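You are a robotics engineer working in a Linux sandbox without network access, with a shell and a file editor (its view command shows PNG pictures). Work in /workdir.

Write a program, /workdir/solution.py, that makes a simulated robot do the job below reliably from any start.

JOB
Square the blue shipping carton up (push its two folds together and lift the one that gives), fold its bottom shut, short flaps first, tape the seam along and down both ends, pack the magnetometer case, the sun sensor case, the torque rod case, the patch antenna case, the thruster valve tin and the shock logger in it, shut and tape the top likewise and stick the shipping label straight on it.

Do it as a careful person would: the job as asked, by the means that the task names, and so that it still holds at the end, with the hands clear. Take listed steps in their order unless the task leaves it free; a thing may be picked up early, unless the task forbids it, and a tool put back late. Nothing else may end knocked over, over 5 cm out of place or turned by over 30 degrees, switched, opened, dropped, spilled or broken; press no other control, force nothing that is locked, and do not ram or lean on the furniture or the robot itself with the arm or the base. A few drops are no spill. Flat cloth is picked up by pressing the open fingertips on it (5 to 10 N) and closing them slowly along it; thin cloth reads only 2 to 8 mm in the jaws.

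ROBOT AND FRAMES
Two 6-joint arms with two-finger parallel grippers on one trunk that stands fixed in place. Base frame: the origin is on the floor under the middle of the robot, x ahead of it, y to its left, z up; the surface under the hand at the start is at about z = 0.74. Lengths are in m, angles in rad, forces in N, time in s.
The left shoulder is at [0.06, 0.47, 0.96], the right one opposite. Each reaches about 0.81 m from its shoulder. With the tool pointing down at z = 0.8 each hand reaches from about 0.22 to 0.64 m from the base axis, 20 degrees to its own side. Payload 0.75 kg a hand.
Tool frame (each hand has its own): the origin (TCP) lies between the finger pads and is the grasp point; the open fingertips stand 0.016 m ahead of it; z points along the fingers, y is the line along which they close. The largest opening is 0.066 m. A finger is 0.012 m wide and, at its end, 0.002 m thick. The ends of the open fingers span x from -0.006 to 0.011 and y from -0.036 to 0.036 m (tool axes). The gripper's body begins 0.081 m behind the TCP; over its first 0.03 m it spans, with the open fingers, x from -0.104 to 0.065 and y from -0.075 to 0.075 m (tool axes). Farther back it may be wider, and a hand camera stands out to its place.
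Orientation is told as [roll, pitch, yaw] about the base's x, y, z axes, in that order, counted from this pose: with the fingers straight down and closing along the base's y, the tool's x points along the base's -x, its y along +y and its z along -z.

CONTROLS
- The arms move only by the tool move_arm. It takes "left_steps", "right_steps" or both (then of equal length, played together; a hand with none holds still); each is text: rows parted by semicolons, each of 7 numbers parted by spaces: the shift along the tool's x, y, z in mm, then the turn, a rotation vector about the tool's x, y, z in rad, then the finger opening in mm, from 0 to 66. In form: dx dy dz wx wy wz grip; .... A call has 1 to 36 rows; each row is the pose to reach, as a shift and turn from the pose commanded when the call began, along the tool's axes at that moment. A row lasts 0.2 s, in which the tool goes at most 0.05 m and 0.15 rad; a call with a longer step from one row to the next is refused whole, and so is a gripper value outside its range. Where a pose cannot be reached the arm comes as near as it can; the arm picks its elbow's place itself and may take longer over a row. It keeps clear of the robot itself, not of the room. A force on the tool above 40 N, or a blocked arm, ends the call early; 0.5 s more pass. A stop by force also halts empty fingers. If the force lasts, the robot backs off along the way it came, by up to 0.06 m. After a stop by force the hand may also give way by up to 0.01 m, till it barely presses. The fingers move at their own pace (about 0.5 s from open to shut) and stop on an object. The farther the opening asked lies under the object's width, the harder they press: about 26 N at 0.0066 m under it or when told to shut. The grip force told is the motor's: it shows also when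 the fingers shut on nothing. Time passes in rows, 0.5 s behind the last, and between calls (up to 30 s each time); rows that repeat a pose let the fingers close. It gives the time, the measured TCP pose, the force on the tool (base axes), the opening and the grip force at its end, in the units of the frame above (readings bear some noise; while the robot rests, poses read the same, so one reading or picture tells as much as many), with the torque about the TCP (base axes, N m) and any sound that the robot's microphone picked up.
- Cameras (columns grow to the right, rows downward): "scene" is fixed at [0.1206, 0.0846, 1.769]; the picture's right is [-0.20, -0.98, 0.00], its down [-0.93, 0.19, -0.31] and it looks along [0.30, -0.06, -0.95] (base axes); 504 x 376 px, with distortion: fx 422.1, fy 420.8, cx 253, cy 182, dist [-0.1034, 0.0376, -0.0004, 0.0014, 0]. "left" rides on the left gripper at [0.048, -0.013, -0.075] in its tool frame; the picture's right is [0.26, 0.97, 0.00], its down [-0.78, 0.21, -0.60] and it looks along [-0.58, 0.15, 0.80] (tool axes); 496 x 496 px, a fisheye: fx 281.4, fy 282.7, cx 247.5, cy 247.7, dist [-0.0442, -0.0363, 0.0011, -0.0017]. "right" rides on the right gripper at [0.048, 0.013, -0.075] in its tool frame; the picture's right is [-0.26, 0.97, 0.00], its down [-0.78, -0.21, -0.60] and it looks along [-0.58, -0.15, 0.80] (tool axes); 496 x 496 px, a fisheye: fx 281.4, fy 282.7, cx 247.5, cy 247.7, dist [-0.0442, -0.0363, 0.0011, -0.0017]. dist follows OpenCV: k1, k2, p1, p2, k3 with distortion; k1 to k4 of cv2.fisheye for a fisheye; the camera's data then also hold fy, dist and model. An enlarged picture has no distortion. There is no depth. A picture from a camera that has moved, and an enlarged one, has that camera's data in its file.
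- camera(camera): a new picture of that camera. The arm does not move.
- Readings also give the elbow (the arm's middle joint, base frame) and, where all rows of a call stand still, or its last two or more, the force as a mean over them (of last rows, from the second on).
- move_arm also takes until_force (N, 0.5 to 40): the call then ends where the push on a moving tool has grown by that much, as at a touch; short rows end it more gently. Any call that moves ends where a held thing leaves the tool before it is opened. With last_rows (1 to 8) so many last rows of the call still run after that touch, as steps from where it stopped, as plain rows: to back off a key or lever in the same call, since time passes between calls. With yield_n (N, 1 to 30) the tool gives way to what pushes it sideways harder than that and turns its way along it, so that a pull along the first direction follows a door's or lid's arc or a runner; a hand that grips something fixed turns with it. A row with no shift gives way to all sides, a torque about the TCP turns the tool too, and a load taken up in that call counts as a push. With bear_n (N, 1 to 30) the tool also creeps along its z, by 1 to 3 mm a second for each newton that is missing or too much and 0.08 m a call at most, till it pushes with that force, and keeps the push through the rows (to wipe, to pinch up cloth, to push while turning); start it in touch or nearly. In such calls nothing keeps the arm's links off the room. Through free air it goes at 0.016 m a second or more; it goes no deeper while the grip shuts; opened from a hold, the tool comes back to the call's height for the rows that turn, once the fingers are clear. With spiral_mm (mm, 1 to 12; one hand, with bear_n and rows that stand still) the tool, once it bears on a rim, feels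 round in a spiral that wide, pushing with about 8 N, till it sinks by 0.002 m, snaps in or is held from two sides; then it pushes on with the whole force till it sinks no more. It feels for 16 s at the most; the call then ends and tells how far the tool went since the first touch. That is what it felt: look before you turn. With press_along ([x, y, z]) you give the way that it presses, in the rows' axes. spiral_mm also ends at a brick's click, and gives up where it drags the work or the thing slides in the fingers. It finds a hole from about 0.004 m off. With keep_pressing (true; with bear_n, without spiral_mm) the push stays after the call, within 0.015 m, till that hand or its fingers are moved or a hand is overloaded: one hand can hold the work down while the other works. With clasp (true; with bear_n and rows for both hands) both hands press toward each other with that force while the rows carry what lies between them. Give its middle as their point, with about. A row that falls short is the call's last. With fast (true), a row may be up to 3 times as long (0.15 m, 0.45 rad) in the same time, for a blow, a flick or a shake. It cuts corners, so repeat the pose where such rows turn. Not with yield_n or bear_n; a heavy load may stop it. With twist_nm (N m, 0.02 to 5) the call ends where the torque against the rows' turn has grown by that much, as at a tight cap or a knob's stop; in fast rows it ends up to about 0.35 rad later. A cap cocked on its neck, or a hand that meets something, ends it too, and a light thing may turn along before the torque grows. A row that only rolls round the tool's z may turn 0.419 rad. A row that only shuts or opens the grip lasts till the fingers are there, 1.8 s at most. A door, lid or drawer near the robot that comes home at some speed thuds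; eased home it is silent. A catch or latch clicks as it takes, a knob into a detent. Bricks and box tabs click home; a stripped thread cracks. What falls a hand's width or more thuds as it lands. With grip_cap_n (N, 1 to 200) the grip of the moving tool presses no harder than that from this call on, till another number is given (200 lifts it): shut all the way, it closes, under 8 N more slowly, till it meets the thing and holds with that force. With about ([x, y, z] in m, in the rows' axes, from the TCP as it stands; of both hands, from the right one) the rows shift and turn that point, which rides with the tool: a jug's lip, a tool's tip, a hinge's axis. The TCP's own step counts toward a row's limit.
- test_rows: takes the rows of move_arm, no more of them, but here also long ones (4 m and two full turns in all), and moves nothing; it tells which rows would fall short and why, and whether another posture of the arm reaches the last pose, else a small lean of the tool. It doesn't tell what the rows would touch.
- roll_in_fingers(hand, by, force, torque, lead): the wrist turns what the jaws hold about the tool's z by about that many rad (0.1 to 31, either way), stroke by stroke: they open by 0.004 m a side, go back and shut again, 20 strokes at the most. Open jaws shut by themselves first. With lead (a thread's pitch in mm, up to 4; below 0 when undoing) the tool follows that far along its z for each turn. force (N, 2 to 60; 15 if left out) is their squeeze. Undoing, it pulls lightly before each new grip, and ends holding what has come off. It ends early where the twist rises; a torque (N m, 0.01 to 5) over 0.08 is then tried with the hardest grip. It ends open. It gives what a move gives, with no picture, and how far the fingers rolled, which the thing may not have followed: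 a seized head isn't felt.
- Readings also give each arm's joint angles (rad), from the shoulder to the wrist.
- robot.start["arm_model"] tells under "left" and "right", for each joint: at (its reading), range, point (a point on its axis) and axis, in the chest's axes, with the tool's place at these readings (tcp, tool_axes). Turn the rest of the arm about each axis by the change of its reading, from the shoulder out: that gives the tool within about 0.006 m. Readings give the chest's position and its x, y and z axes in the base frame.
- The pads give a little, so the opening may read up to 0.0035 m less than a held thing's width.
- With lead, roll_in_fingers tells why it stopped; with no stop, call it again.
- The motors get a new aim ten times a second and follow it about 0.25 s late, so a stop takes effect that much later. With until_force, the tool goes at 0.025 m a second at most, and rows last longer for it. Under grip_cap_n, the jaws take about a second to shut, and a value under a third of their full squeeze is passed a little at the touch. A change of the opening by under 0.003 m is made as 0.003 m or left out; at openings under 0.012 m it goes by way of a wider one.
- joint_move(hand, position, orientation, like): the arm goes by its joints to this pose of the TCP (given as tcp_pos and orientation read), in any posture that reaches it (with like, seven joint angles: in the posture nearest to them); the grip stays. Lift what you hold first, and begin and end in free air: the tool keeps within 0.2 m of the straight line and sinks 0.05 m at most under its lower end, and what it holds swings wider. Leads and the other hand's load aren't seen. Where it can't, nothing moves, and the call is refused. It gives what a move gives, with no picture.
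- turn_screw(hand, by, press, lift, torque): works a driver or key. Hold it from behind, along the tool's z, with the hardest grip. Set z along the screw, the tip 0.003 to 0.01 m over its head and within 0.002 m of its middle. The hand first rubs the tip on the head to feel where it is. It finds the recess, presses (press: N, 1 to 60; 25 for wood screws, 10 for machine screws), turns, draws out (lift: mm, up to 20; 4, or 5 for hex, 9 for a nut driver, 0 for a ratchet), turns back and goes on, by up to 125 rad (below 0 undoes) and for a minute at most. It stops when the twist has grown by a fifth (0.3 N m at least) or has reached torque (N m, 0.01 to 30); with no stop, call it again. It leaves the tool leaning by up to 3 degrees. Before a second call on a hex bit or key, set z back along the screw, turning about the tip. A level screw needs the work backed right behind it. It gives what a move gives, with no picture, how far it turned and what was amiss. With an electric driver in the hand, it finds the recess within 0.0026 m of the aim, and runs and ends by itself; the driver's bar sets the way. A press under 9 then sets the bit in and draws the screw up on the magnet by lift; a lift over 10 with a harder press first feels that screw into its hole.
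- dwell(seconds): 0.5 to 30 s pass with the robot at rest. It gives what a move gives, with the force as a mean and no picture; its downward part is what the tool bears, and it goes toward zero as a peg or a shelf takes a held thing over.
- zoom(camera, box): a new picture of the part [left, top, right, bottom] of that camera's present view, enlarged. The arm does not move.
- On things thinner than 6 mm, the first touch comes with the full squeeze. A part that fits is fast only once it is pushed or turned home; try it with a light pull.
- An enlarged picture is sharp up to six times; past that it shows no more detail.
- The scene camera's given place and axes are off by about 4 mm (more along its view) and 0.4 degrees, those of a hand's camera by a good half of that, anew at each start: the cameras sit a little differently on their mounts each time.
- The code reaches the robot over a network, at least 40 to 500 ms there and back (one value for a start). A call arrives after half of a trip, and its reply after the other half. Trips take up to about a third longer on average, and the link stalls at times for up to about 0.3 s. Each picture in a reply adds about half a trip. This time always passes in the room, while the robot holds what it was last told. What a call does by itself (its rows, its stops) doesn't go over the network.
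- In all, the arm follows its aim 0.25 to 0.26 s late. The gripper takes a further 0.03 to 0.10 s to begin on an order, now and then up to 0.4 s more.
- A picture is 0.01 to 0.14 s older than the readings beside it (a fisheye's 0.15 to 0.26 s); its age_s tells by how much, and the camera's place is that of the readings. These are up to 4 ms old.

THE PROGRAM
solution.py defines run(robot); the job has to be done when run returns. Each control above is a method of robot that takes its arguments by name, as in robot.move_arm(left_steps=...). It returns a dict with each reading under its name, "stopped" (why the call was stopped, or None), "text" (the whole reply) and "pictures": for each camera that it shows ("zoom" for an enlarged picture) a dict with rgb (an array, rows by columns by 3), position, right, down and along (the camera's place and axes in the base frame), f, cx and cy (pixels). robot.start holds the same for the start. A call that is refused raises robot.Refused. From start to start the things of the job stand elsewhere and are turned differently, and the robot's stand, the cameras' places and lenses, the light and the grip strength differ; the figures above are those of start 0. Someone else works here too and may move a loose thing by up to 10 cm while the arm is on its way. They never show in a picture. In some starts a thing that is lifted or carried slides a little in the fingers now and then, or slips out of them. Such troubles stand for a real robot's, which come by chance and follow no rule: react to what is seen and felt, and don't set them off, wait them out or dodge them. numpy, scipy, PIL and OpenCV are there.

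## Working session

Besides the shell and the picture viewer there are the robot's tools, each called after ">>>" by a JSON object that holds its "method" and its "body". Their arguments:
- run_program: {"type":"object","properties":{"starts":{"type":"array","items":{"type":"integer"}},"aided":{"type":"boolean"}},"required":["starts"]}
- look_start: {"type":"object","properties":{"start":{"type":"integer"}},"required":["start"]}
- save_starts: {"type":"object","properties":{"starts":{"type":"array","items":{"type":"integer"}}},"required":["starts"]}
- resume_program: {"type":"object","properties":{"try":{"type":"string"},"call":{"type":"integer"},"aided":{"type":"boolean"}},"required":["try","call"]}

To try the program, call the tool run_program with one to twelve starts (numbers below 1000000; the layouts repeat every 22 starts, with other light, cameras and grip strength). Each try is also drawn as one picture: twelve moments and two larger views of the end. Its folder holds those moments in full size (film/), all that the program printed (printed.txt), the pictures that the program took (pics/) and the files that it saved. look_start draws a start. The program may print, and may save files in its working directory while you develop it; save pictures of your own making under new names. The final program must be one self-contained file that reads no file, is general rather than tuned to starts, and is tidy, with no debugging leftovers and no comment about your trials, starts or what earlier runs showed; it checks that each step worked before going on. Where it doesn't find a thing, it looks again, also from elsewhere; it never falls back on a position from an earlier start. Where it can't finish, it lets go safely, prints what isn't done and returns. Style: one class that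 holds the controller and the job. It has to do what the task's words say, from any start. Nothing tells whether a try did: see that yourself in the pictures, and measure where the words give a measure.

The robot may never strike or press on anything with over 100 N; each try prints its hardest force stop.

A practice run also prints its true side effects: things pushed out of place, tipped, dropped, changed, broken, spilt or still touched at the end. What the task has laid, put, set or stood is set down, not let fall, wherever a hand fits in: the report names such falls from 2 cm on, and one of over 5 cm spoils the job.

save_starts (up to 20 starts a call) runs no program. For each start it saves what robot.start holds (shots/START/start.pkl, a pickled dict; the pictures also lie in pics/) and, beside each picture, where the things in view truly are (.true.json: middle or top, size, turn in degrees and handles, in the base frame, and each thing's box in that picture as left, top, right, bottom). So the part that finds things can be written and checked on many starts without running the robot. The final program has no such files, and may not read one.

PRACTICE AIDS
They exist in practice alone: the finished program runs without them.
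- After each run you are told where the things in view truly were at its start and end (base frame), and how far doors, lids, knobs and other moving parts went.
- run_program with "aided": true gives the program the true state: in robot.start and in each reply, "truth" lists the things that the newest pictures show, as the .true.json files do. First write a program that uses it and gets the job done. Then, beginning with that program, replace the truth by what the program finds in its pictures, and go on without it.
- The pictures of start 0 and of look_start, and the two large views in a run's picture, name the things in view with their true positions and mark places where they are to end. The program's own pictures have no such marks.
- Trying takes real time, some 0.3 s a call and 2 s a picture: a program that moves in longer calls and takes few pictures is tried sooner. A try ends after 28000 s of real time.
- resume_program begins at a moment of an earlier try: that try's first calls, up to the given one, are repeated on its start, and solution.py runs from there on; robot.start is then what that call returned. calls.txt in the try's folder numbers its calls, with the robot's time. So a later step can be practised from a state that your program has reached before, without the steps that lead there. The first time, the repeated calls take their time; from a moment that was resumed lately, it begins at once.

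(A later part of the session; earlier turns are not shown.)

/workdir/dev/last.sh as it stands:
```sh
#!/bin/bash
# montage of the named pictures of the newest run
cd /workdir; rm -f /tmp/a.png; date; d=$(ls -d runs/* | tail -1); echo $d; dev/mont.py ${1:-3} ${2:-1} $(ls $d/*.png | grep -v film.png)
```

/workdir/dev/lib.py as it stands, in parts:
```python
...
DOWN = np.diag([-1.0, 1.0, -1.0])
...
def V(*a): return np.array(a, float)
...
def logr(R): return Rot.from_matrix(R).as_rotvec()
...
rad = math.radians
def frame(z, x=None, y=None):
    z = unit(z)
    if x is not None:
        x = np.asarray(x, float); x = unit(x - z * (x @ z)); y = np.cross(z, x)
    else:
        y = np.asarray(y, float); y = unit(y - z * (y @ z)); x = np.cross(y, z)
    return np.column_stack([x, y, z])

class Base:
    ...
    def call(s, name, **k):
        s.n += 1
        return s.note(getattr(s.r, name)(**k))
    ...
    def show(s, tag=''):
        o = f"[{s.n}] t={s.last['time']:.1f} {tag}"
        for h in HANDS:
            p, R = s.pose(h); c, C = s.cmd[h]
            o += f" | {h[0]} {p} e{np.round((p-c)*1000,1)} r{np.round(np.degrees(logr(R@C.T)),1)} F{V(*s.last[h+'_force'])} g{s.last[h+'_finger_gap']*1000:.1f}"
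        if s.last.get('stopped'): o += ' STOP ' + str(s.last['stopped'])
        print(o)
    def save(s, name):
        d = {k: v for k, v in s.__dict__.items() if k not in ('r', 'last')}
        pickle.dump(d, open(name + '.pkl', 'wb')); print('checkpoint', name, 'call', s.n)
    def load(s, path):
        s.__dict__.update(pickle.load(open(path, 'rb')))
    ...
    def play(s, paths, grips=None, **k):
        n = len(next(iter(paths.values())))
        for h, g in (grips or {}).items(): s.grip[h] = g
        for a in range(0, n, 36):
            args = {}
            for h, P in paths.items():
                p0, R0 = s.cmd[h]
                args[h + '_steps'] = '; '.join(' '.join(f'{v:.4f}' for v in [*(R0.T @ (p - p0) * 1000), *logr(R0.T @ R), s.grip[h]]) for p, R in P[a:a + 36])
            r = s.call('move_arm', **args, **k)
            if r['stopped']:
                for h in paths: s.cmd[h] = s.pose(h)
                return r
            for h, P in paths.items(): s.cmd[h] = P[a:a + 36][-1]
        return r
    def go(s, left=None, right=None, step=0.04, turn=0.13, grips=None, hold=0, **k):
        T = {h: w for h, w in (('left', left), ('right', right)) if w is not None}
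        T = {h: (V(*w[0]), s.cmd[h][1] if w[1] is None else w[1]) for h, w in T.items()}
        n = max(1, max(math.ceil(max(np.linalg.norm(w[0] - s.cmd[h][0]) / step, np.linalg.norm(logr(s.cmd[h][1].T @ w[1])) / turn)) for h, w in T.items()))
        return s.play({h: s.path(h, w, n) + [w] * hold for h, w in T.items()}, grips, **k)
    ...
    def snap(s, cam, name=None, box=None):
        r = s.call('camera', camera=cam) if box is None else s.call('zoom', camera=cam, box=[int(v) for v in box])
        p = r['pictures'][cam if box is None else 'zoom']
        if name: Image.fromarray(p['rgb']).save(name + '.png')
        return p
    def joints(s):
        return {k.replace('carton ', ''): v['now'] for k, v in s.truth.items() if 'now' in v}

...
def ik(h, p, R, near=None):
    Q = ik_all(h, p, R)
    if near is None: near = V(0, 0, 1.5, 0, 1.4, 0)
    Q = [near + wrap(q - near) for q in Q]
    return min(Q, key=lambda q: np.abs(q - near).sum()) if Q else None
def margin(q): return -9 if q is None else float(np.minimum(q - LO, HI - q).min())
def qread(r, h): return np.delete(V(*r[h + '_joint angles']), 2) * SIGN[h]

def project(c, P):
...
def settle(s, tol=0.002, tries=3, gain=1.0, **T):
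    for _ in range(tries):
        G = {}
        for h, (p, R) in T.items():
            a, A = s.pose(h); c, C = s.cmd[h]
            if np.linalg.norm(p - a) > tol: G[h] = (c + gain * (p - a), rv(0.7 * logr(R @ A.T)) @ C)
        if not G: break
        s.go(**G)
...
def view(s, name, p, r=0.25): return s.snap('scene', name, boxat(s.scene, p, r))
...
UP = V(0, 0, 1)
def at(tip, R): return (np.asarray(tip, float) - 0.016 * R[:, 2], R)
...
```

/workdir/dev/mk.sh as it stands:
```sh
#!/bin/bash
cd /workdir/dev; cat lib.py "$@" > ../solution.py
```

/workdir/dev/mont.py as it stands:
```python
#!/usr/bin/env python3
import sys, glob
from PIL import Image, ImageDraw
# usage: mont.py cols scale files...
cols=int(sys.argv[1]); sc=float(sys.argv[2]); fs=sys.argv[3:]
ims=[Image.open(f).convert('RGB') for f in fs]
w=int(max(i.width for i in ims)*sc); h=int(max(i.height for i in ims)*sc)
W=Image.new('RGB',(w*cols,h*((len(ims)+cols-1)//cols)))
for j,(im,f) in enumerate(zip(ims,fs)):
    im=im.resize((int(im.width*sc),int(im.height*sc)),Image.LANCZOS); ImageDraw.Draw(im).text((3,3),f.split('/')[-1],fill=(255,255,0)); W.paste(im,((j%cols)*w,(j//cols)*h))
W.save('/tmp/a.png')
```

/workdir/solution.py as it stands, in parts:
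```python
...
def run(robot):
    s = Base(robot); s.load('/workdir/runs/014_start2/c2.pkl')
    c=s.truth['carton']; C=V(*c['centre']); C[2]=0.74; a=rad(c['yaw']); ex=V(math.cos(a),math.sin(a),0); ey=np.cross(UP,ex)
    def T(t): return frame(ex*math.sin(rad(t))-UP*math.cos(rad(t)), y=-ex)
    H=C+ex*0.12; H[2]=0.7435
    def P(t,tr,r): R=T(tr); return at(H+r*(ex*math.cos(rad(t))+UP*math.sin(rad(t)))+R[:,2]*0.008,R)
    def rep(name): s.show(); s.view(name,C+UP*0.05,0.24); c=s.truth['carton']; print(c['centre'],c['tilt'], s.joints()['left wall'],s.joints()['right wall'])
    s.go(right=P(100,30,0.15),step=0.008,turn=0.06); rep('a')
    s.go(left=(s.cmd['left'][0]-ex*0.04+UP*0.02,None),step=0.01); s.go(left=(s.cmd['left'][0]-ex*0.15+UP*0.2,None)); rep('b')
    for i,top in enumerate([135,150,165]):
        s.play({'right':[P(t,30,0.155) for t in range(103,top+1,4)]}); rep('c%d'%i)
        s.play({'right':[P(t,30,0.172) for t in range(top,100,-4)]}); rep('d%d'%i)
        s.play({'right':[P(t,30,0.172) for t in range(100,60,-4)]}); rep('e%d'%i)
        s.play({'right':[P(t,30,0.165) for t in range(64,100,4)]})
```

>>> {"method": "resume_program", "body": {"try": "014_start2", "call": 28, "aided": true}}

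```text
start 2: the program ran to its end; ended at 63 s after 26 calls; force stops 0; side effects: none; picture: runs/015_start2/film.png
truly, at the start (base frame, m): blue shipping carton middle [0.418, 0.073, 0.742], turned -103.0 degrees; magnetometer case middle [0.372, 0.307, 0.754], turned 64.0 degrees; blue shipping carton inside top [0.374, 0.083, 0.828], turned -103.0 degrees; sun sensor case middle [0.615, 0.26, 0.753], turned -177.0 degrees; torque rod case middle [0.668, 0.43, 0.754], turned -19.0 degrees; patch antenna case middle [0.534, 0.288, 0.751], turned 175.0 degrees; thruster valve tin middle [0.454, 0.323, 0.756], turned -95.0 degrees; shock logger middle [0.411, 0.509, 0.75], turned -163.0 degrees; shipping label middle [0.696, -0.345, 0.815], turned -66.0 degrees; blue shipping carton back bottom flap middle [0.288, -0.072, 0.752], turned to 0.0 degrees (shut 90.0, open 0.0); blue shipping carton back wall middle [0.38, -0.093, 0.752], turned to 178.0 degrees (shut 90.0, open 0.0); blue shipping carton front bottom flap middle [0.326, 0.094, 0.742], turned to 0.0 degrees (shut 90.0, open 0.0); blue shipping carton left bottom flap middle [0.338, 0.127, 0.749], turned to 0.0 degrees (shut 90.0, open 0.0); blue shipping carton back top flap middle [0.471, -0.114, 0.752], turned to 0.0 degrees (shut 90.0, open 0.0); blue shipping carton left wall middle [0.426, 0.107, 0.749], turned to 2.0 degrees (shut 90.0, open 0.0); blue shipping carton front top flap middle [0.509, 0.052, 0.742], turned to 0.0 degrees (shut 90.0, open 0.0)
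truly, at the end (base frame, m): blue shipping carton middle [0.474, 0.173, 0.742], turned -107.0 degrees; magnetometer case middle [0.382, 0.363, 0.754], turned 82.0 degrees; blue shipping carton inside top [0.432, 0.186, 0.828], turned -107.0 degrees; sun sensor case middle [0.622, 0.277, 0.753], turned 164.0 degrees; torque rod case middle [0.668, 0.43, 0.754], turned -19.0 degrees; patch antenna case middle [0.541, 0.307, 0.751], turned 163.0 degrees; thruster valve tin middle [0.455, 0.328, 0.756], turned -95.0 degrees; shock logger middle [0.411, 0.509, 0.75], turned -163.0 degrees; shipping label middle [0.696, -0.345, 0.815], turned -66.0 degrees; blue shipping carton right wall middle [0.42, -0.007, 0.795], turned to 38.6 degrees (shut 90.0, open 0.0); blue shipping carton right bottom flap middle [0.334, 0.02, 0.795], turned to -0.0 degrees (shut 90.0, open 0.0); blue shipping carton right top flap middle [0.506, -0.033, 0.795], turned to -0.0 degrees (shut 90.0, open 0.0); blue shipping carton back wall middle [0.436, 0.046, 0.852], turned to 141.4 degrees (shut 90.0, open 0.0); blue shipping carton back bottom flap middle [0.346, 0.073, 0.852], turned to 0.0 degrees (shut 90.0, open 0.0); blue shipping carton back top flap middle [0.525, 0.019, 0.852], turned to 0.0 degrees (shut 90.0, open 0.0); blue shipping carton left wall middle [0.49, 0.225, 0.798], turned to 38.6 degrees (shut 90.0, open 0.0)
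truly, parts that move: blue shipping carton back bottom flap turns from 90 (shut) to 0 (open) degrees: 0 at the start, 0 to 0 on the way, 0 at the end; blue shipping carton back wall turns from 90 (shut) to 0 (open) degrees: 178 at the start, 67.2 to 178 on the way, 141.4 at the end; blue shipping carton front bottom flap turns from 90 (shut) to 0 (open) degrees: 0 at the start, 0 to 0.1 on the way, 0.1 at the end; blue shipping carton left bottom flap turns from 90 (shut) to 0 (open) degrees: 0 at the start, 0 to 1.4 on the way, 1.4 at the end; blue shipping carton back top flap turns from 90 (shut) to 0 (open) degrees: 0 at the start, 0 to 0 on the way, 0 at the end; blue shipping carton left wall turns from 90 (shut) to 0 (open) degrees: 2 at the start, 2 to 106.9 on the way, 38.6 at the end; blue shipping carton front top flap turns from 90 (shut) to 0 (open) degrees: 0 at the start, 0 to 0.5 on the way, 0.5 at the end; blue shipping carton right wall turns from 90 (shut) to 0 (open) degrees: 10.4 at the start, 10.4 to 112.8 on the way, 38.6 at the end
[29] t=34.4  | l [0.441 0.113 0.746] e[6.8 6.3 1.6] r[ 0.9 -0.   2.9] F[-3.6  7.9  2.3] g0.0 | r [ 0.383 -0.099  0.913] e[-2.4  0.5 14.5] r[ 1.  -0.9  2.2] F[-7.4 -8.9 11.8] g0.0
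[0.41, -0.022, 0.746] 2 106.9 106.9
[32] t=38.4  | l [0.481 0.291 0.952] e[ -5.1   1.5 -12.3] r[0.3 1.9 2.3] F[-0.7  0.4 -3.7] g0.0 | r [ 0.383 -0.099  0.905] e[-2.7  0.9  7.3] r[ 0.4 -0.5  2.2] F[-1.8 -3.1  5.3] g0.0
[0.411, -0.02, 0.742] 0 105.4 107.1
[34] t=39.8  | l [0.482 0.292 0.953] e[ -4.9   2.1 -11.3] r[0.3 1.9 2.2] F[-0.2 -0.1 -2.8] g0.0 | r [ 0.39  -0.08   0.896] e[-18.6 -61.1  36. ] r[ 1.5 -1.4  2.7] F[-4.4 -6.3 -3.3] g0.0
[0.415, -0.011, 0.742] 0 105.4 111.9
[36] t=41.0  | l [0.482 0.292 0.954] e[ -4.6   2.1 -10.8] r[0.2 1.8 2.2] F[ 0.8 -0.7 -2.2] g0.0 | r [ 0.391 -0.079  0.898] e[  2.4   8.4 -20.3] r[ 2.1 -2.   2.7] F[-0.5 -3.2 -1.4] g0.0
[0.415, -0.011, 0.742] 0 105.4 111.8
[38] t=44.0  | l [0.482 0.292 0.955] e[-4.1  2.1 -9.5] r[0.3 1.6 2.2] F[ 0.4 -0.4 -3.1] g0.0 | r [ 0.356 -0.191  0.888] e[ -1.5   5.9 -17. ] r[ 0.3 -0.2  2.9] F[0.4 3.4 9.3] g0.0
[0.416, -0.008, 0.742] 0 78.6 78.6
[41] t=48.0  | l [0.483 0.292 0.956] e[-3.6  2.6 -8.6] r[0.3 1.5 2.2] F[ 2.6  0.7 -2.1] g0.0 | r [ 0.389 -0.079  0.883] e[-25.3 -79.8  47.8] r[ 0.6 -1.1  2.3] F[-0.9 -2.1  2.3] g0.0
[0.43, 0.025, 0.742] 0 106.1 106.1
[43] t=49.2  | l [0.483 0.292 0.957] e[-3.8  2.5 -8.1] r[0.2 1.4 2.2] F[ 1.  -0.3 -1.3] g0.0 | r [ 0.389 -0.079  0.884] e[  1.2  11.2 -34.9] r[ 0.9 -1.4  2.3] F[ 1.8 -0.2  6.1] g0.0
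[0.43, 0.025, 0.742] 0 106.1 106.1
[45] t=52.1  | l [0.483 0.292 0.957] e[-3.6  2.6 -7.6] r[0.2 1.3 2.2] F[ 1.8 -0.2 -1.5] g0.0 | r [ 0.361 -0.184  0.872] e[  3.8  13.3 -33.1] r[ 0.9 -1.1  2.3] F[ 0.  -0.5  3.2] g0.0
[0.438, 0.041, 0.742] 0 62.6 62.6
[48] t=56.0  | l [0.483 0.292 0.958] e[-3.3  2.5 -6.7] r[0.2 1.2 2.2] F[ 1.3 -0.8 -1.6] g0.0 | r [ 0.387 -0.077  0.869] e[-31.6 -94.7  73. ] r[ 0.7 -0.9  2.2] F[-2.8 -4.5  1.6] g0.0
[0.472, 0.163, 0.742] 0 46.5 46.5
[50] t=57.2  | l [0.483 0.292 0.958] e[-3.2  2.5 -6.5] r[0.2 1.2 2.2] F[ 1.6  0.  -1.8] g0.0 | r [ 0.388 -0.075  0.872] e[  0.7  18.2 -47.7] r[ 1.2 -1.3  2.3] F[ 0.4 -0.3  3. ] g0.0
[0.472, 0.163, 0.742] 0 46.5 46.5
[52] t=60.2  | l [0.483 0.292 0.958] e[-3.2  2.6 -6.2] r[0.3 1.1 2.2] F[ 2.1  0.9 -1.2] g0.0 | r [ 0.358 -0.181  0.833] e[  1.2  15.5 -72.2] r[-0.8  0.8  2.6] F[ 4.2  6.2 -2.3] g0.0
[0.474, 0.173, 0.742] 0 38.6 38.6
```

```bash
/workdir/dev/last.sh 4 0.7
```

```text
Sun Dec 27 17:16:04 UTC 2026
runs/015_start2
```

```bash
cd /workdir/dev; python3 - <<'EOF'
t=open('lib.py').read()
t=t.replace("""        for h, g in (grips or {}).items(): s.grip[h] = g
""","""        for h, g in (grips or {}).items(): s.grip[h] = g
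        for h, P in paths.items():
            q = qread(s.last, h)
            for w in P:
                q = ik(h, w[0], w[1], q)
                if margin(q) < 0.02: raise RuntimeError(f'out of reach {h} {w[0]} {q}')
""")
t=t.replace("""[*(R0.T @ (p - p0) * 1000), *logr(R0.T @ R), s.grip[h]]) for p, R in P[a:a + 36])""","""[*(R0.T @ (w[0] - p0) * 1000), *logr(R0.T @ w[1]), w[2] if len(w) > 2 else s.grip[h]]) for w in P[a:a + 36])""")
t=t.replace("""            for h, P in paths.items(): s.cmd[h] = P[a:a + 36][-1]
""","""            for h, P in paths.items():
                w = P[a:a + 36][-1]; s.cmd[h] = w[:2]
                if len(w) > 2: s.grip[h] = w[2]
""")
t=t.replace("""            o += f" | {h[0]} {p} e{np.round((p-c)*1000,1)} r{np.round(np.degrees(logr(R@C.T)),1)} F{V(*s.last[h+'_force'])} g{s.last[h+'_finger_gap']*1000:.1f}\"""","""            o += f" | {h[0]} {p} e{np.round((p-c)*1000).astype(int)} F{np.round(V(*s.last[h+'_force'])).astype(int)} g{s.last[h+'_finger_gap']*1000:.1f}\"""")
t=t.replace("str(s.last['stopped'])","str(s.last['stopped'])[:90]")
open('lib.py','w').write(t)
EOF
cat > e4.py <<'EOF'
def run(robot):
    s = Base(robot); s.load('/workdir/runs/014_start2/c2.pkl')
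    c=s.truth['carton']; C=V(*c['centre']); C[2]=0.74; a=rad(c['yaw']); ex=V(math.cos(a),math.sin(a),0); ey=np.cross(UP,ex)
    def T(t): return frame(ex*math.sin(rad(t))-UP*math.cos(rad(t)), y=-ex)
    H=C+ex*0.12; H[2]=0.7435
    def corner(t,r): return H+r*(ex*math.cos(rad(t))+UP*math.sin(rad(t)))
    def rep(name=None): s.show(); s.view(name,C+UP*0.05,0.24); c=s.truth['carton']; print(c['centre'],c['tilt'], s.joints()['left wall'],s.joints()['right wall']); return max(s.joints()['right wall'],0)
    s.play({'right':[at(corner(t,0.18),T(0)) for t in range(88,40,-4)]}); s.go(right=(s.cmd['right'][0]+ex*0.02+UP*0.03,None)); t0=rep()
    def N(t,r,back=0,d=0.025):
        R=T(-max(15,min(55,(180-t)/2))); return (*at(corner(t,r)+R[:,2]*(d*math.cos(rad(t/2))-back),R), 2000*d*math.sin(rad(t/2)))
    s.go(right=N(t0,0.172,0.04)[:2],grips={'right':40},step=0.02); s.go(right=N(t0,0.172)[:2],step=0.01); s.view('a',C+UP*0.05,0.24)
    s.play({'right':[N(t,0.165) for t in range(int(t0),101,4)]}); 
    s.play({'right':[N(100,0.155)]}); rep('b')
    s.go(left=(s.cmd['left'][0]-ex*0.04+UP*0.02,None),step=0.01); s.go(left=(s.cmd['left'][0]-ex*0.15+UP*0.2,None))
    s.save('c3')
    for i,top in enumerate([135,150,167]):
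        s.play({'right':[N(t,0.158) for t in range(103,top+1,4)]}); rep('c%d'%i)
        s.play({'right':[N(t,0.17) for t in range(top,90,-4)]+[N(t,0.18) for t in range(90,70,-4)]}); s.go(right=N(72,0.18,0.04)[:2]); t0=rep('e%d'%i)
        s.go(right=N(t0,0.17)[:2],step=0.01)
        s.play({'right':[N(t,0.158) for t in range(int(t0),104,4)]+[N(104,0.158)]})
EOF
./mk.sh e4.py
```

```text
(no output)
```

>>> {"method": "resume_program", "body": {"try": "014_start2", "call": 28, "aided": true}}

```text
start 2: the program crashed; ended at 82 s after 28 calls; force stops 1, the hardest at 40 N; side effects: ship carton back is still touched; picture: runs/016_start2/film.png
truly, at the start (base frame, m): blue shipping carton middle [0.418, 0.073, 0.742], turned -103.0 degrees; magnetometer case middle [0.372, 0.307, 0.754], turned 64.0 degrees; blue shipping carton inside top [0.374, 0.083, 0.828], turned -103.0 degrees; sun sensor case middle [0.615, 0.26, 0.753], turned -177.0 degrees; torque rod case middle [0.668, 0.43, 0.754], turned -19.0 degrees; patch antenna case middle [0.534, 0.288, 0.751], turned 175.0 degrees; thruster valve tin middle [0.454, 0.323, 0.756], turned -95.0 degrees; shock logger middle [0.411, 0.509, 0.75], turned -163.0 degrees; shipping label middle [0.696, -0.345, 0.815], turned -66.0 degrees; blue shipping carton back bottom flap middle [0.288, -0.072, 0.752], turned to 0.0 degrees (shut 90.0, open 0.0); blue shipping carton back wall middle [0.38, -0.093, 0.752], turned to 178.0 degrees (shut 90.0, open 0.0); blue shipping carton front bottom flap middle [0.326, 0.094, 0.742], turned to 0.0 degrees (shut 90.0, open 0.0); blue shipping carton left bottom flap middle [0.338, 0.127, 0.749], turned to 0.0 degrees (shut 90.0, open 0.0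); blue shipping carton back top flap middle [0.471, -0.114, 0.752], turned to 0.0 degrees (shut 90.0, open 0.0); blue shipping carton left wall middle [0.426, 0.107, 0.749], turned to 2.0 degrees (shut 90.0, open 0.0); blue shipping carton front top flap middle [0.509, 0.052, 0.742], turned to 0.0 degrees (shut 90.0, open 0.0)
truly, at the end (base frame, m): blue shipping carton middle [0.429, 0.034, 0.742], turned -107.0 degrees; magnetometer case middle [0.372, 0.307, 0.754], turned 64.0 degrees; blue shipping carton inside top [0.386, 0.047, 0.828], turned -107.0 degrees; sun sensor case middle [0.615, 0.26, 0.753], turned -177.0 degrees; torque rod case middle [0.668, 0.43, 0.754], turned -19.0 degrees; patch antenna case middle [0.534, 0.288, 0.751], turned 175.0 degrees; thruster valve tin middle [0.454, 0.323, 0.756], turned -95.0 degrees; shock logger middle [0.411, 0.509, 0.75], turned -163.0 degrees; shipping label middle [0.696, -0.345, 0.815], turned -66.0 degrees; blue shipping carton right wall middle [0.411, -0.024, 0.805], turned to 135.0 degrees (shut 90.0, open 0.0); blue shipping carton right top flap middle [0.498, -0.05, 0.805], turned to 0.5 degrees (shut 90.0, open 0.0); blue shipping carton right bottom flap middle [0.325, 0.002, 0.805], turned to -0.0 degrees (shut 90.0, open 0.0); blue shipping carton back wall middle [0.463, 0.15, 0.866], turned to 45.0 degrees (shut 90.0, open 0.0); blue shipping carton back top flap middle [0.553, 0.123, 0.866], turned to 0.0 degrees (shut 90.0, open 0.0); blue shipping carton back bottom flap middle [0.373, 0.177, 0.865], turned to 0.0 degrees (shut 90.0, open 0.0); blue shipping carton front top flap middle [0.519, 0.007, 0.742], turned to 0.8 degrees (shut 90.0, open 0.0)
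truly, parts that move: blue shipping carton back bottom flap turns from 90 (shut) to 0 (open) degrees: 0 at the start, 0 to 0 on the way, 0 at the end; blue shipping carton back wall turns from 90 (shut) to 0 (open) degrees: 178 at the start, 45 to 178 on the way, 45 at the end; blue shipping carton front bottom flap turns from 90 (shut) to 0 (open) degrees: 0 at the start, 0 to 0.2 on the way, 0.2 at the end; blue shipping carton left bottom flap turns from 90 (shut) to 0 (open) degrees: 0 at the start, 0 to 0 on the way, 0 at the end; blue shipping carton back top flap turns from 90 (shut) to 0 (open) degrees: 0 at the start, 0 to 0 on the way, 0 at the end; blue shipping carton left wall turns from 90 (shut) to 0 (open) degrees: 2 at the start, 2 to 135 on the way, 135 at the end; blue shipping carton front top flap turns from 90 (shut) to 0 (open) degrees: 0 at the start, 0 to 0.8 on the way, 0.8 at the end; blue shipping carton right wall turns from 90 (shut) to 0 (open) degrees: 91.8 at the start, 26.9 to 135 on the way, 135 at the end
[30] t=36.0  | l [0.439 0.109 0.747] e[4 2 2] F[-3  3  2] g0.0 | r [ 0.341 -0.27   0.908] e[ 5  2 -6] F[ 4  4 -1] g0.0
[0.41, -0.017, 0.743] 0 26.9 26.9
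[36] t=46.1  | l [0.442 0.115 0.745] e[8 8 0] F[ 0  7 -1] g0.0 | r [ 0.383 -0.102  0.914] e[-2  0 18] F[-5 -7 13] g39.0
[0.41, -0.016, 0.743] 1 102.7 102.7
checkpoint c3 call 39
[40] t=52.6  | l [0.482 0.291 0.953] e[ -4   1 -11] F[-1  0 -2] g0.0 | r [ 0.403 -0.024  0.876] e[-4  0 15] F[-5 -8  9] g46.1
[0.408, -0.021, 0.742] 0 135.0 135.0
[43] t=58.5  | l [0.483 0.291 0.955] e[-3  1 -9] F[ 1  0 -4] g0.0 | r [ 0.355 -0.21   0.929] e[ 2  0 -6] F[ 4  3 -2] g29.8
[0.401, -0.041, 0.742] 0 135.0 78.1
[47] t=66.2  | l [0.484 0.291 0.957] e[-3  2 -7] F[ 2  1 -2] g0.0 | r [0.414 0.002 0.877] e[ 1  5 39] F[ -6 -11  22] g48.2
[0.419, 0.004, 0.742] 0 135.0 135.0
[50] t=72.3  | l [0.484 0.291 0.959] e[-3  2 -6] F[ 1 -1 -2] g0.0 | r [ 0.355 -0.208  0.93 ] e[ 1  1 -6] F[ 4  2 -2] g31.2
[0.396, -0.043, 0.742] 0 135.0 86.2
[54] t=81.1  | l [0.484 0.291 0.96 ] e[-3  2 -5] F[0 0 0] g0.0 | r [0.427 0.031 0.877] e[0 0 0] F[4 5 5] g48.2 STOP stopped in row 17 (right hand): the force on the tool passed its limit at 40 N (the readin
[0.429, 0.035, 0.742] 0 135.0 135.0
Traceback (most recent call last):
  File "solution.py", line 201, in run
    s.play({'right':[N(t,0.17) for t in range(top,90,-4)]+[N(t,0.18) for t in range(90,70,-4)]}); s.go(right=N(72,0.18,0.04)[:2]); t0=rep('e%d'%i)
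    ~~~~~~^^^^^^^^^^^^^^^^^^^^^^^^^^^^^^^^^^^^^^^^^^^^^^^^^^^^^^^^^^^^^^^^^^^^^^^^^^^^^^^^^^^^^^
  File "solution.py", line 71, in play
    r = s.call('move_arm', **args, **k)
  File "solution.py", line 40, in call
    return s.note(getattr(s.r, name)(**k))
                  ~~~~~~~~~~~~~~~~~~^^^^^
Refused: row 1 steps farther than a row can; nothing moved
```

```bash
/workdir/dev/last.sh 4 0.7
```

```text
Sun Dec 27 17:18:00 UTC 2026
runs/016_start2
```

```bash
cd /workdir/dev; cat > e4.py <<'EOF'
def run(robot):
    s = Base(robot); s.load('/workdir/runs/016_start2/c3.pkl')
    c=s.truth['carton']; C=V(*c['centre']); C[2]=0.74; a=rad(c['yaw']); ex=V(math.cos(a),math.sin(a),0); ey=np.cross(UP,ex)
    def T(t): return frame(ex*math.sin(rad(t))-UP*math.cos(rad(t)), y=-ex)
    H=C+ex*0.12; H[2]=0.7435
    def corner(t,r): return H+r*(ex*math.cos(rad(t))+UP*math.sin(rad(t)))
    def rep(name=None): s.view(name,C+UP*0.05,0.24); c=s.truth['carton']; print(s.last['time'],c['centre'],c['tilt'],s.joints()['right wall']); return max(s.joints()['right wall'],0)
    def N(t,r,back=0,d=0.025):
        R=T(-max(15,min(55,(180-t)/2))); return (*at(corner(t,r)+R[:,2]*(d*math.cos(rad(t/2))-back),R), 2000*d*math.sin(rad(t/2)))
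    for i,wait in enumerate([20,0,20]):
        s.play({'right':[N(t,0.158) for t in range(103,136,4)]}); rep()
        if wait: s.call('dwell',seconds=wait); s.show()
        s.play({'right':[N(t,0.17) for t in range(135,90,-4)]+[N(t,0.18) for t in range(90,70,-4)]}); s.go(right=N(72,0.18,0.04)[:2]); t0=rep()
        s.call('dwell',seconds=10); t0=rep()
        if i==0: s.save('c4')
        s.go(right=N(t0,0.17)[:2],step=0.01)
        s.play({'right':[N(t,0.158) for t in range(int(t0),104,4)]+[N(104,0.158)]})
EOF
./mk.sh e4.py
```

```text
(no output)
```

>>> {"method": "resume_program", "body": {"try": "016_start2", "call": 39, "aided": true}}

```text
start 2: the program ran to its end; ended at 161 s after 29 calls; force stops 0; side effects: ship carton back is still touched; picture: runs/017_start2/film.png
truly, at the start (base frame, m): blue shipping carton middle [0.418, 0.073, 0.742], turned -103.0 degrees; magnetometer case middle [0.372, 0.307, 0.754], turned 64.0 degrees; blue shipping carton inside top [0.374, 0.083, 0.828], turned -103.0 degrees; sun sensor case middle [0.615, 0.26, 0.753], turned -177.0 degrees; torque rod case middle [0.668, 0.43, 0.754], turned -19.0 degrees; patch antenna case middle [0.534, 0.288, 0.751], turned 175.0 degrees; thruster valve tin middle [0.454, 0.323, 0.756], turned -95.0 degrees; shock logger middle [0.411, 0.509, 0.75], turned -163.0 degrees; shipping label middle [0.696, -0.345, 0.815], turned -66.0 degrees; blue shipping carton back bottom flap middle [0.288, -0.072, 0.752], turned to 0.0 degrees (shut 90.0, open 0.0); blue shipping carton back wall middle [0.38, -0.093, 0.752], turned to 178.0 degrees (shut 90.0, open 0.0); blue shipping carton front bottom flap middle [0.326, 0.094, 0.742], turned to 0.0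 degrees (shut 90.0, open 0.0); blue shipping carton left bottom flap middle [0.338, 0.127, 0.749], turned to 0.0 degrees (shut 90.0, open 0.0); blue shipping carton back top flap middle [0.471, -0.114, 0.752], turned to 0.0 degrees (shut 90.0, open 0.0); blue shipping carton left wall middle [0.426, 0.107, 0.749], turned to 2.0 degrees (shut 90.0, open 0.0); blue shipping carton front top flap middle [0.509, 0.052, 0.742], turned to 0.0 degrees (shut 90.0, open 0.0)
truly, at the end (base frame, m): blue shipping carton middle [0.391, -0.042, 0.742], turned -107.0 degrees; magnetometer case middle [0.372, 0.307, 0.754], turned 64.0 degrees; sun sensor case middle [0.615, 0.26, 0.753], turned -177.0 degrees; torque rod case middle [0.668, 0.43, 0.754], turned -19.0 degrees; patch antenna case middle [0.534, 0.288, 0.751], turned 175.0 degrees; thruster valve tin middle [0.454, 0.323, 0.756], turned -95.0 degrees; shock logger middle [0.411, 0.509, 0.75], turned -163.0 degrees; shipping label middle [0.696, -0.345, 0.815], turned -66.0 degrees; blue shipping carton right wall middle [0.366, -0.122, 0.82], turned to 116.6 degrees (shut 90.0, open 0.0); blue shipping carton right top flap middle [0.452, -0.148, 0.82], turned to 0.5 degrees (shut 90.0, open 0.0); blue shipping carton right bottom flap middle [0.28, -0.095, 0.82], turned to 0.0 degrees (shut 90.0, open 0.0); blue shipping carton back wall middle [0.413, 0.031, 0.897], turned to 63.4 degrees (shut 90.0, open 0.0); blue shipping carton back top flap middle [0.503, 0.003, 0.897], turned to 0.0 degrees (shut 90.0, open 0.0); blue shipping carton back bottom flap middle [0.324, 0.059, 0.897], turned to 0.0 degrees (shut 90.0, open 0.0); blue shipping carton front top flap middle [0.48, -0.07, 0.742], turned to 0.7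 degrees (shut 90.0, open 0.0); blue shipping carton front bottom flap middle [0.301, -0.014, 0.742], turned to 0.3 degrees (shut 90.0, open 0.0)
truly, parts that move: blue shipping carton back bottom flap turns from 90 (shut) to 0 (open) degrees: 0 at the start, 0 to 0 on the way, 0 at the end; blue shipping carton back wall turns from 90 (shut) to 0 (open) degrees: 178 at the start, 45 to 178 on the way, 63.4 at the end; blue shipping carton front bottom flap turns from 90 (shut) to 0 (open) degrees: 0 at the start, 0 to 0.3 on the way, 0.3 at the end; blue shipping carton left bottom flap turns from 90 (shut) to 0 (open) degrees: 0 at the start, 0 to 0 on the way, 0 at the end; blue shipping carton back top flap turns from 90 (shut) to 0 (open) degrees: 0 at the start, 0 to 0 on the way, 0 at the end; blue shipping carton left wall turns from 90 (shut) to 0 (open) degrees: 2 at the start, 2 to 135 on the way, 135 at the end; blue shipping carton front top flap turns from 90 (shut) to 0 (open) degrees: 0 at the start, 0 to 0.7 on the way, 0.7 at the end; blue shipping carton right wall turns from 90 (shut) to 0 (open) degrees: 91.8 at the start, 26.9 to 135 on the way, 116.6 at the end
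52.7 [0.408, -0.024, 0.742] 0 135.0
[42] t=73.6  | l [0.484 0.291 0.958] e[-3  2 -6] F[1 0 0] g0.0 | r [ 0.404 -0.024  0.876] e[-3  2 15] F[-2 -4  9] g46.4
78.7 [0.398, -0.042, 0.742] 0 85.4
89.5 [0.398, -0.042, 0.742] 0 85.4
checkpoint c4 call 47
96.5 [0.407, -0.023, 0.742] 0 135.0
101.9 [0.395, -0.042, 0.742] 0 85.8
112.8 [0.395, -0.042, 0.742] 0 85.8
119.8 [0.404, -0.023, 0.742] 0 135.0
[61] t=140.7  | l [0.484 0.291 0.963] e[-3  2 -2] F[0 0 0] g0.0 | r [ 0.405 -0.024  0.876] e[-2  2 15] F[-2 -3 10] g44.7
145.8 [0.391, -0.042, 0.742] 0 86.5
156.7 [0.391, -0.042, 0.742] 0 86.5
```

```bash
cd /workdir/dev; cat >> lib.py <<'EOF'
def ortho(pic, C, ex, z, sx, sy, res=0.0005):
    ey = np.cross(UP, ex); X, Y = np.meshgrid(np.arange(-sx, sx, res), np.arange(sy, -sy, -res))
    P = V(C[0], C[1], z) + X[..., None] * ex + Y[..., None] * ey
    uv = project(pic, P.reshape(-1, 3)).reshape(*X.shape, 2).astype(np.float32)
    im = cv2.remap(pic['rgb'], uv[..., 0], uv[..., 1], cv2.INTER_CUBIC)
    for x in np.arange(-0.3, 0.3, 0.02):
        for y in np.arange(-0.3, 0.3, 0.02):
            cv2.circle(im, (int(round((x + sx) / res)), int(round((sy - y) / res))), 3 if abs(x) + abs(y) < 1e-6 else 1, (0, 255, 0), -1)
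    return im
EOF
cat > e5.py <<'EOF'
def run(robot):
    s = Base(robot)
    s.go(right=((0.25,-0.2,1.1),DOWN))
    p=s.view('a',V(0.44,-0.34,0.77),0.17); g=s.truth['red tape gun']; print(g)
    a=rad(g['yaw']); gx=V(math.cos(a),math.sin(a),0); gy=np.cross(UP,gx); G=V(*g['centre'])
    Image.fromarray(ortho(p,G,gx,0.794,0.18,0.1)).save('b.png')
    H=G-gx*0.058-gy*0.018; R=frame(-UP,x=-gx)
    s.go(right=(H+UP*0.2,R)); s.go(right=(H+UP*0.06,R)); s.settle(right=(H+UP*0.06,R)); s.snap('right','c')
    s.go(right=(s.cmd['right'][0]-UP*0.062,R),step=0.02); s.settle(right=(H,R)); s.show()
    s.go(right=s.cmd['right'],grips={'right':0},hold=4); s.show(); print(s.last['right_grip_force'])
    s.snap('right','d'); print(s.truth['red tape gun'])
    s.go(right=(H+UP*0.1,R),step=0.015); s.show(); s.snap('right','e'); print(s.truth['red tape gun'],s.last['right_ft_torque'])
    s.go(right=(H+UP*0.3,R),step=0.03); s.show(); s.snap('right','f'); print(s.truth['red tape gun'],s.last['right_ft_torque'])
    s.save('g1')
EOF
./mk.sh e5.py
```

```text
(no output)
```

>>> {"method": "run_program", "body": {"starts": [2], "aided": true}}

```text
start 2: the program ran to its end; ended at 18 s after 16 calls; force stops 0; side effects: ship gun is still touched; picture: runs/018_start2/film.png
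truly, at the start (base frame, m): blue shipping carton middle [0.418, 0.073, 0.742], turned -103.0 degrees; magnetometer case middle [0.372, 0.307, 0.754], turned 64.0 degrees; blue shipping carton inside top [0.374, 0.083, 0.828], turned -103.0 degrees; sun sensor case middle [0.615, 0.26, 0.753], turned -177.0 degrees; torque rod case middle [0.668, 0.43, 0.754], turned -19.0 degrees; patch antenna case middle [0.534, 0.288, 0.751], turned 175.0 degrees; thruster valve tin middle [0.454, 0.323, 0.756], turned -95.0 degrees; shock logger middle [0.411, 0.509, 0.75], turned -163.0 degrees; shipping label middle [0.696, -0.345, 0.815], turned -66.0 degrees; blue shipping carton back bottom flap middle [0.288, -0.072, 0.752], turned to 0.0 degrees (shut 90.0, open 0.0); blue shipping carton back wall middle [0.38, -0.093, 0.752], turned to 178.0 degrees (shut 90.0, open 0.0); blue shipping carton front bottom flap middle [0.326, 0.094, 0.742], turned to 0.0 degrees (shut 90.0, open 0.0); blue shipping carton left bottom flap middle [0.338, 0.127, 0.749], turned to 0.0 degrees (shut 90.0, open 0.0); blue shipping carton back top flap middle [0.471, -0.114, 0.752], turned to 0.0 degrees (shut 90.0, open 0.0); blue shipping carton left wall middle [0.426, 0.107, 0.749], turned to 2.0 degrees (shut 90.0, open 0.0); blue shipping carton front top flap middle [0.509, 0.052, 0.742], turned to 0.0 degrees (shut 90.0, open 0.0)
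truly, at the end (base frame, m): blue shipping carton middle [0.418, 0.073, 0.742], turned -103.0 degrees; magnetometer case middle [0.372, 0.307, 0.754], turned 64.0 degrees; blue shipping carton inside top [0.374, 0.083, 0.828], turned -103.0 degrees; sun sensor case middle [0.615, 0.26, 0.753], turned -177.0 degrees; torque rod case middle [0.668, 0.43, 0.754], turned -19.0 degrees; patch antenna case middle [0.534, 0.288, 0.751], turned 175.0 degrees; thruster valve tin middle [0.454, 0.323, 0.756], turned -95.0 degrees; shock logger middle [0.411, 0.509, 0.75], turned -163.0 degrees; shipping label middle [0.696, -0.345, 0.815], turned -66.0 degrees; red tape gun middle [0.428, -0.343, 0.997], turned 3.0 degrees; blue shipping carton right top flap middle [0.46, -0.147, 0.745], turned to -0.0 degrees (shut 90.0, open 0.0); blue shipping carton right wall middle [0.372, -0.127, 0.745], turned to 2.0 degrees (shut 90.0, open 0.0); blue shipping carton left bottom flap middle [0.338, 0.127, 0.749], turned to 0.0 degrees (shut 90.0, open 0.0); blue shipping carton back top flap middle [0.471, -0.114, 0.752], turned to 0.0 degrees (shut 90.0, open 0.0); blue shipping carton left wall middle [0.426, 0.107, 0.749], turned to 2.0 degrees (shut 90.0, open 0.0); blue shipping carton back wall middle [0.38, -0.093, 0.752], turned to 178.0 degrees (shut 90.0, open 0.0)
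truly, parts that move: blue shipping carton back bottom flap turns from 90 (shut) to 0 (open) degrees: 0 at the start, 0 to 0 on the way, 0 at the end; blue shipping carton back wall turns from 90 (shut) to 0 (open) degrees: 178 at the start, 178 to 178 on the way, 178 at the end; blue shipping carton front bottom flap turns from 90 (shut) to 0 (open) degrees: 0 at the start, 0 to 0 on the way, 0 at the end; blue shipping carton left bottom flap turns from 90 (shut) to 0 (open) degrees: 0 at the start, 0 to 0 on the way, 0 at the end; blue shipping carton back top flap turns from 90 (shut) to 0 (open) degrees: 0 at the start, 0 to 0 on the way, 0 at the end; blue shipping carton left wall turns from 90 (shut) to 0 (open) degrees: 2 at the start, 2 to 2 on the way, 2 at the end; blue shipping carton front top flap turns from 90 (shut) to 0 (open) degrees: 0 at the start, 0 to 0 on the way, 0 at the end; blue shipping carton right top flap turns from 90 (shut) to 0 (open) degrees: -0 at the start, -0 to -0 on the way, -0 at the end
{'name': 'red tape gun', 'centre': [0.442, -0.338, 0.769], 'size': [0.307, 0.125, 0.058], 'yaw': 5.0, 'tilt': 0, 'foot_top_z': [0.74, 0.798], 'handles': [[0.351, -0.364, 0.769]]}
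[10] t=10.9  | l [0.412 0.364 1.059] e[0 0 0] F[ 0 -1  1] g66.0 | r [ 0.384 -0.361  0.768] e[-5  2 -3] F[-2  0 -2] g66.0
[11] t=12.8  | l [0.412 0.364 1.059] e[0 0 0] F[ 0 -1  0] g66.0 | r [ 0.385 -0.361  0.769] e[-4  3 -3] F[-3 -1  0] g21.8
33.1
{'name': 'red tape gun', 'centre': [0.443, -0.339, 0.769], 'size': [0.307, 0.125, 0.058], 'yaw': 6.0, 'tilt': 0, 'foot_top_z': [0.74, 0.798], 'handles': [[0.352, -0.366, 0.769]]}
[13] t=15.3  | l [0.412 0.364 1.059] e[0 0 0] F[0 0 0] g66.0 | r [ 0.377 -0.361  0.855] e[ -9  -1 -14] F[-1  0 -8] g21.6
{'name': 'red tape gun', 'centre': [0.435, -0.342, 0.827], 'size': [0.307, 0.125, 0.058], 'yaw': 4.0, 'tilt': 25, 'foot_top_z': [0.735, 0.92], 'handles': [[0.352, -0.365, 0.867]]} [-0.14, 0.18, 0.06]
[15] t=17.7  | l [0.412 0.364 1.059] e[0 0 0] F[1 0 1] g66.0 | r [ 0.385 -0.361  1.052] e[  0   0 -17] F[ 0  1 -6] g21.7
{'name': 'red tape gun', 'centre': [0.428, -0.343, 0.997], 'size': [0.307, 0.125, 0.058], 'yaw': 3.0, 'tilt': 54, 'foot_top_z': [0.855, 1.138], 'handles': [[0.374, -0.363, 1.072]]} [-0.04, 0.13, 0.0]
checkpoint g1 call 16
```

```bash
cd /workdir; d=$(ls -d runs/* | tail -1); dev/mont.py 3 0.9 $d/[b-f].png
```

```text
(no output)
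```

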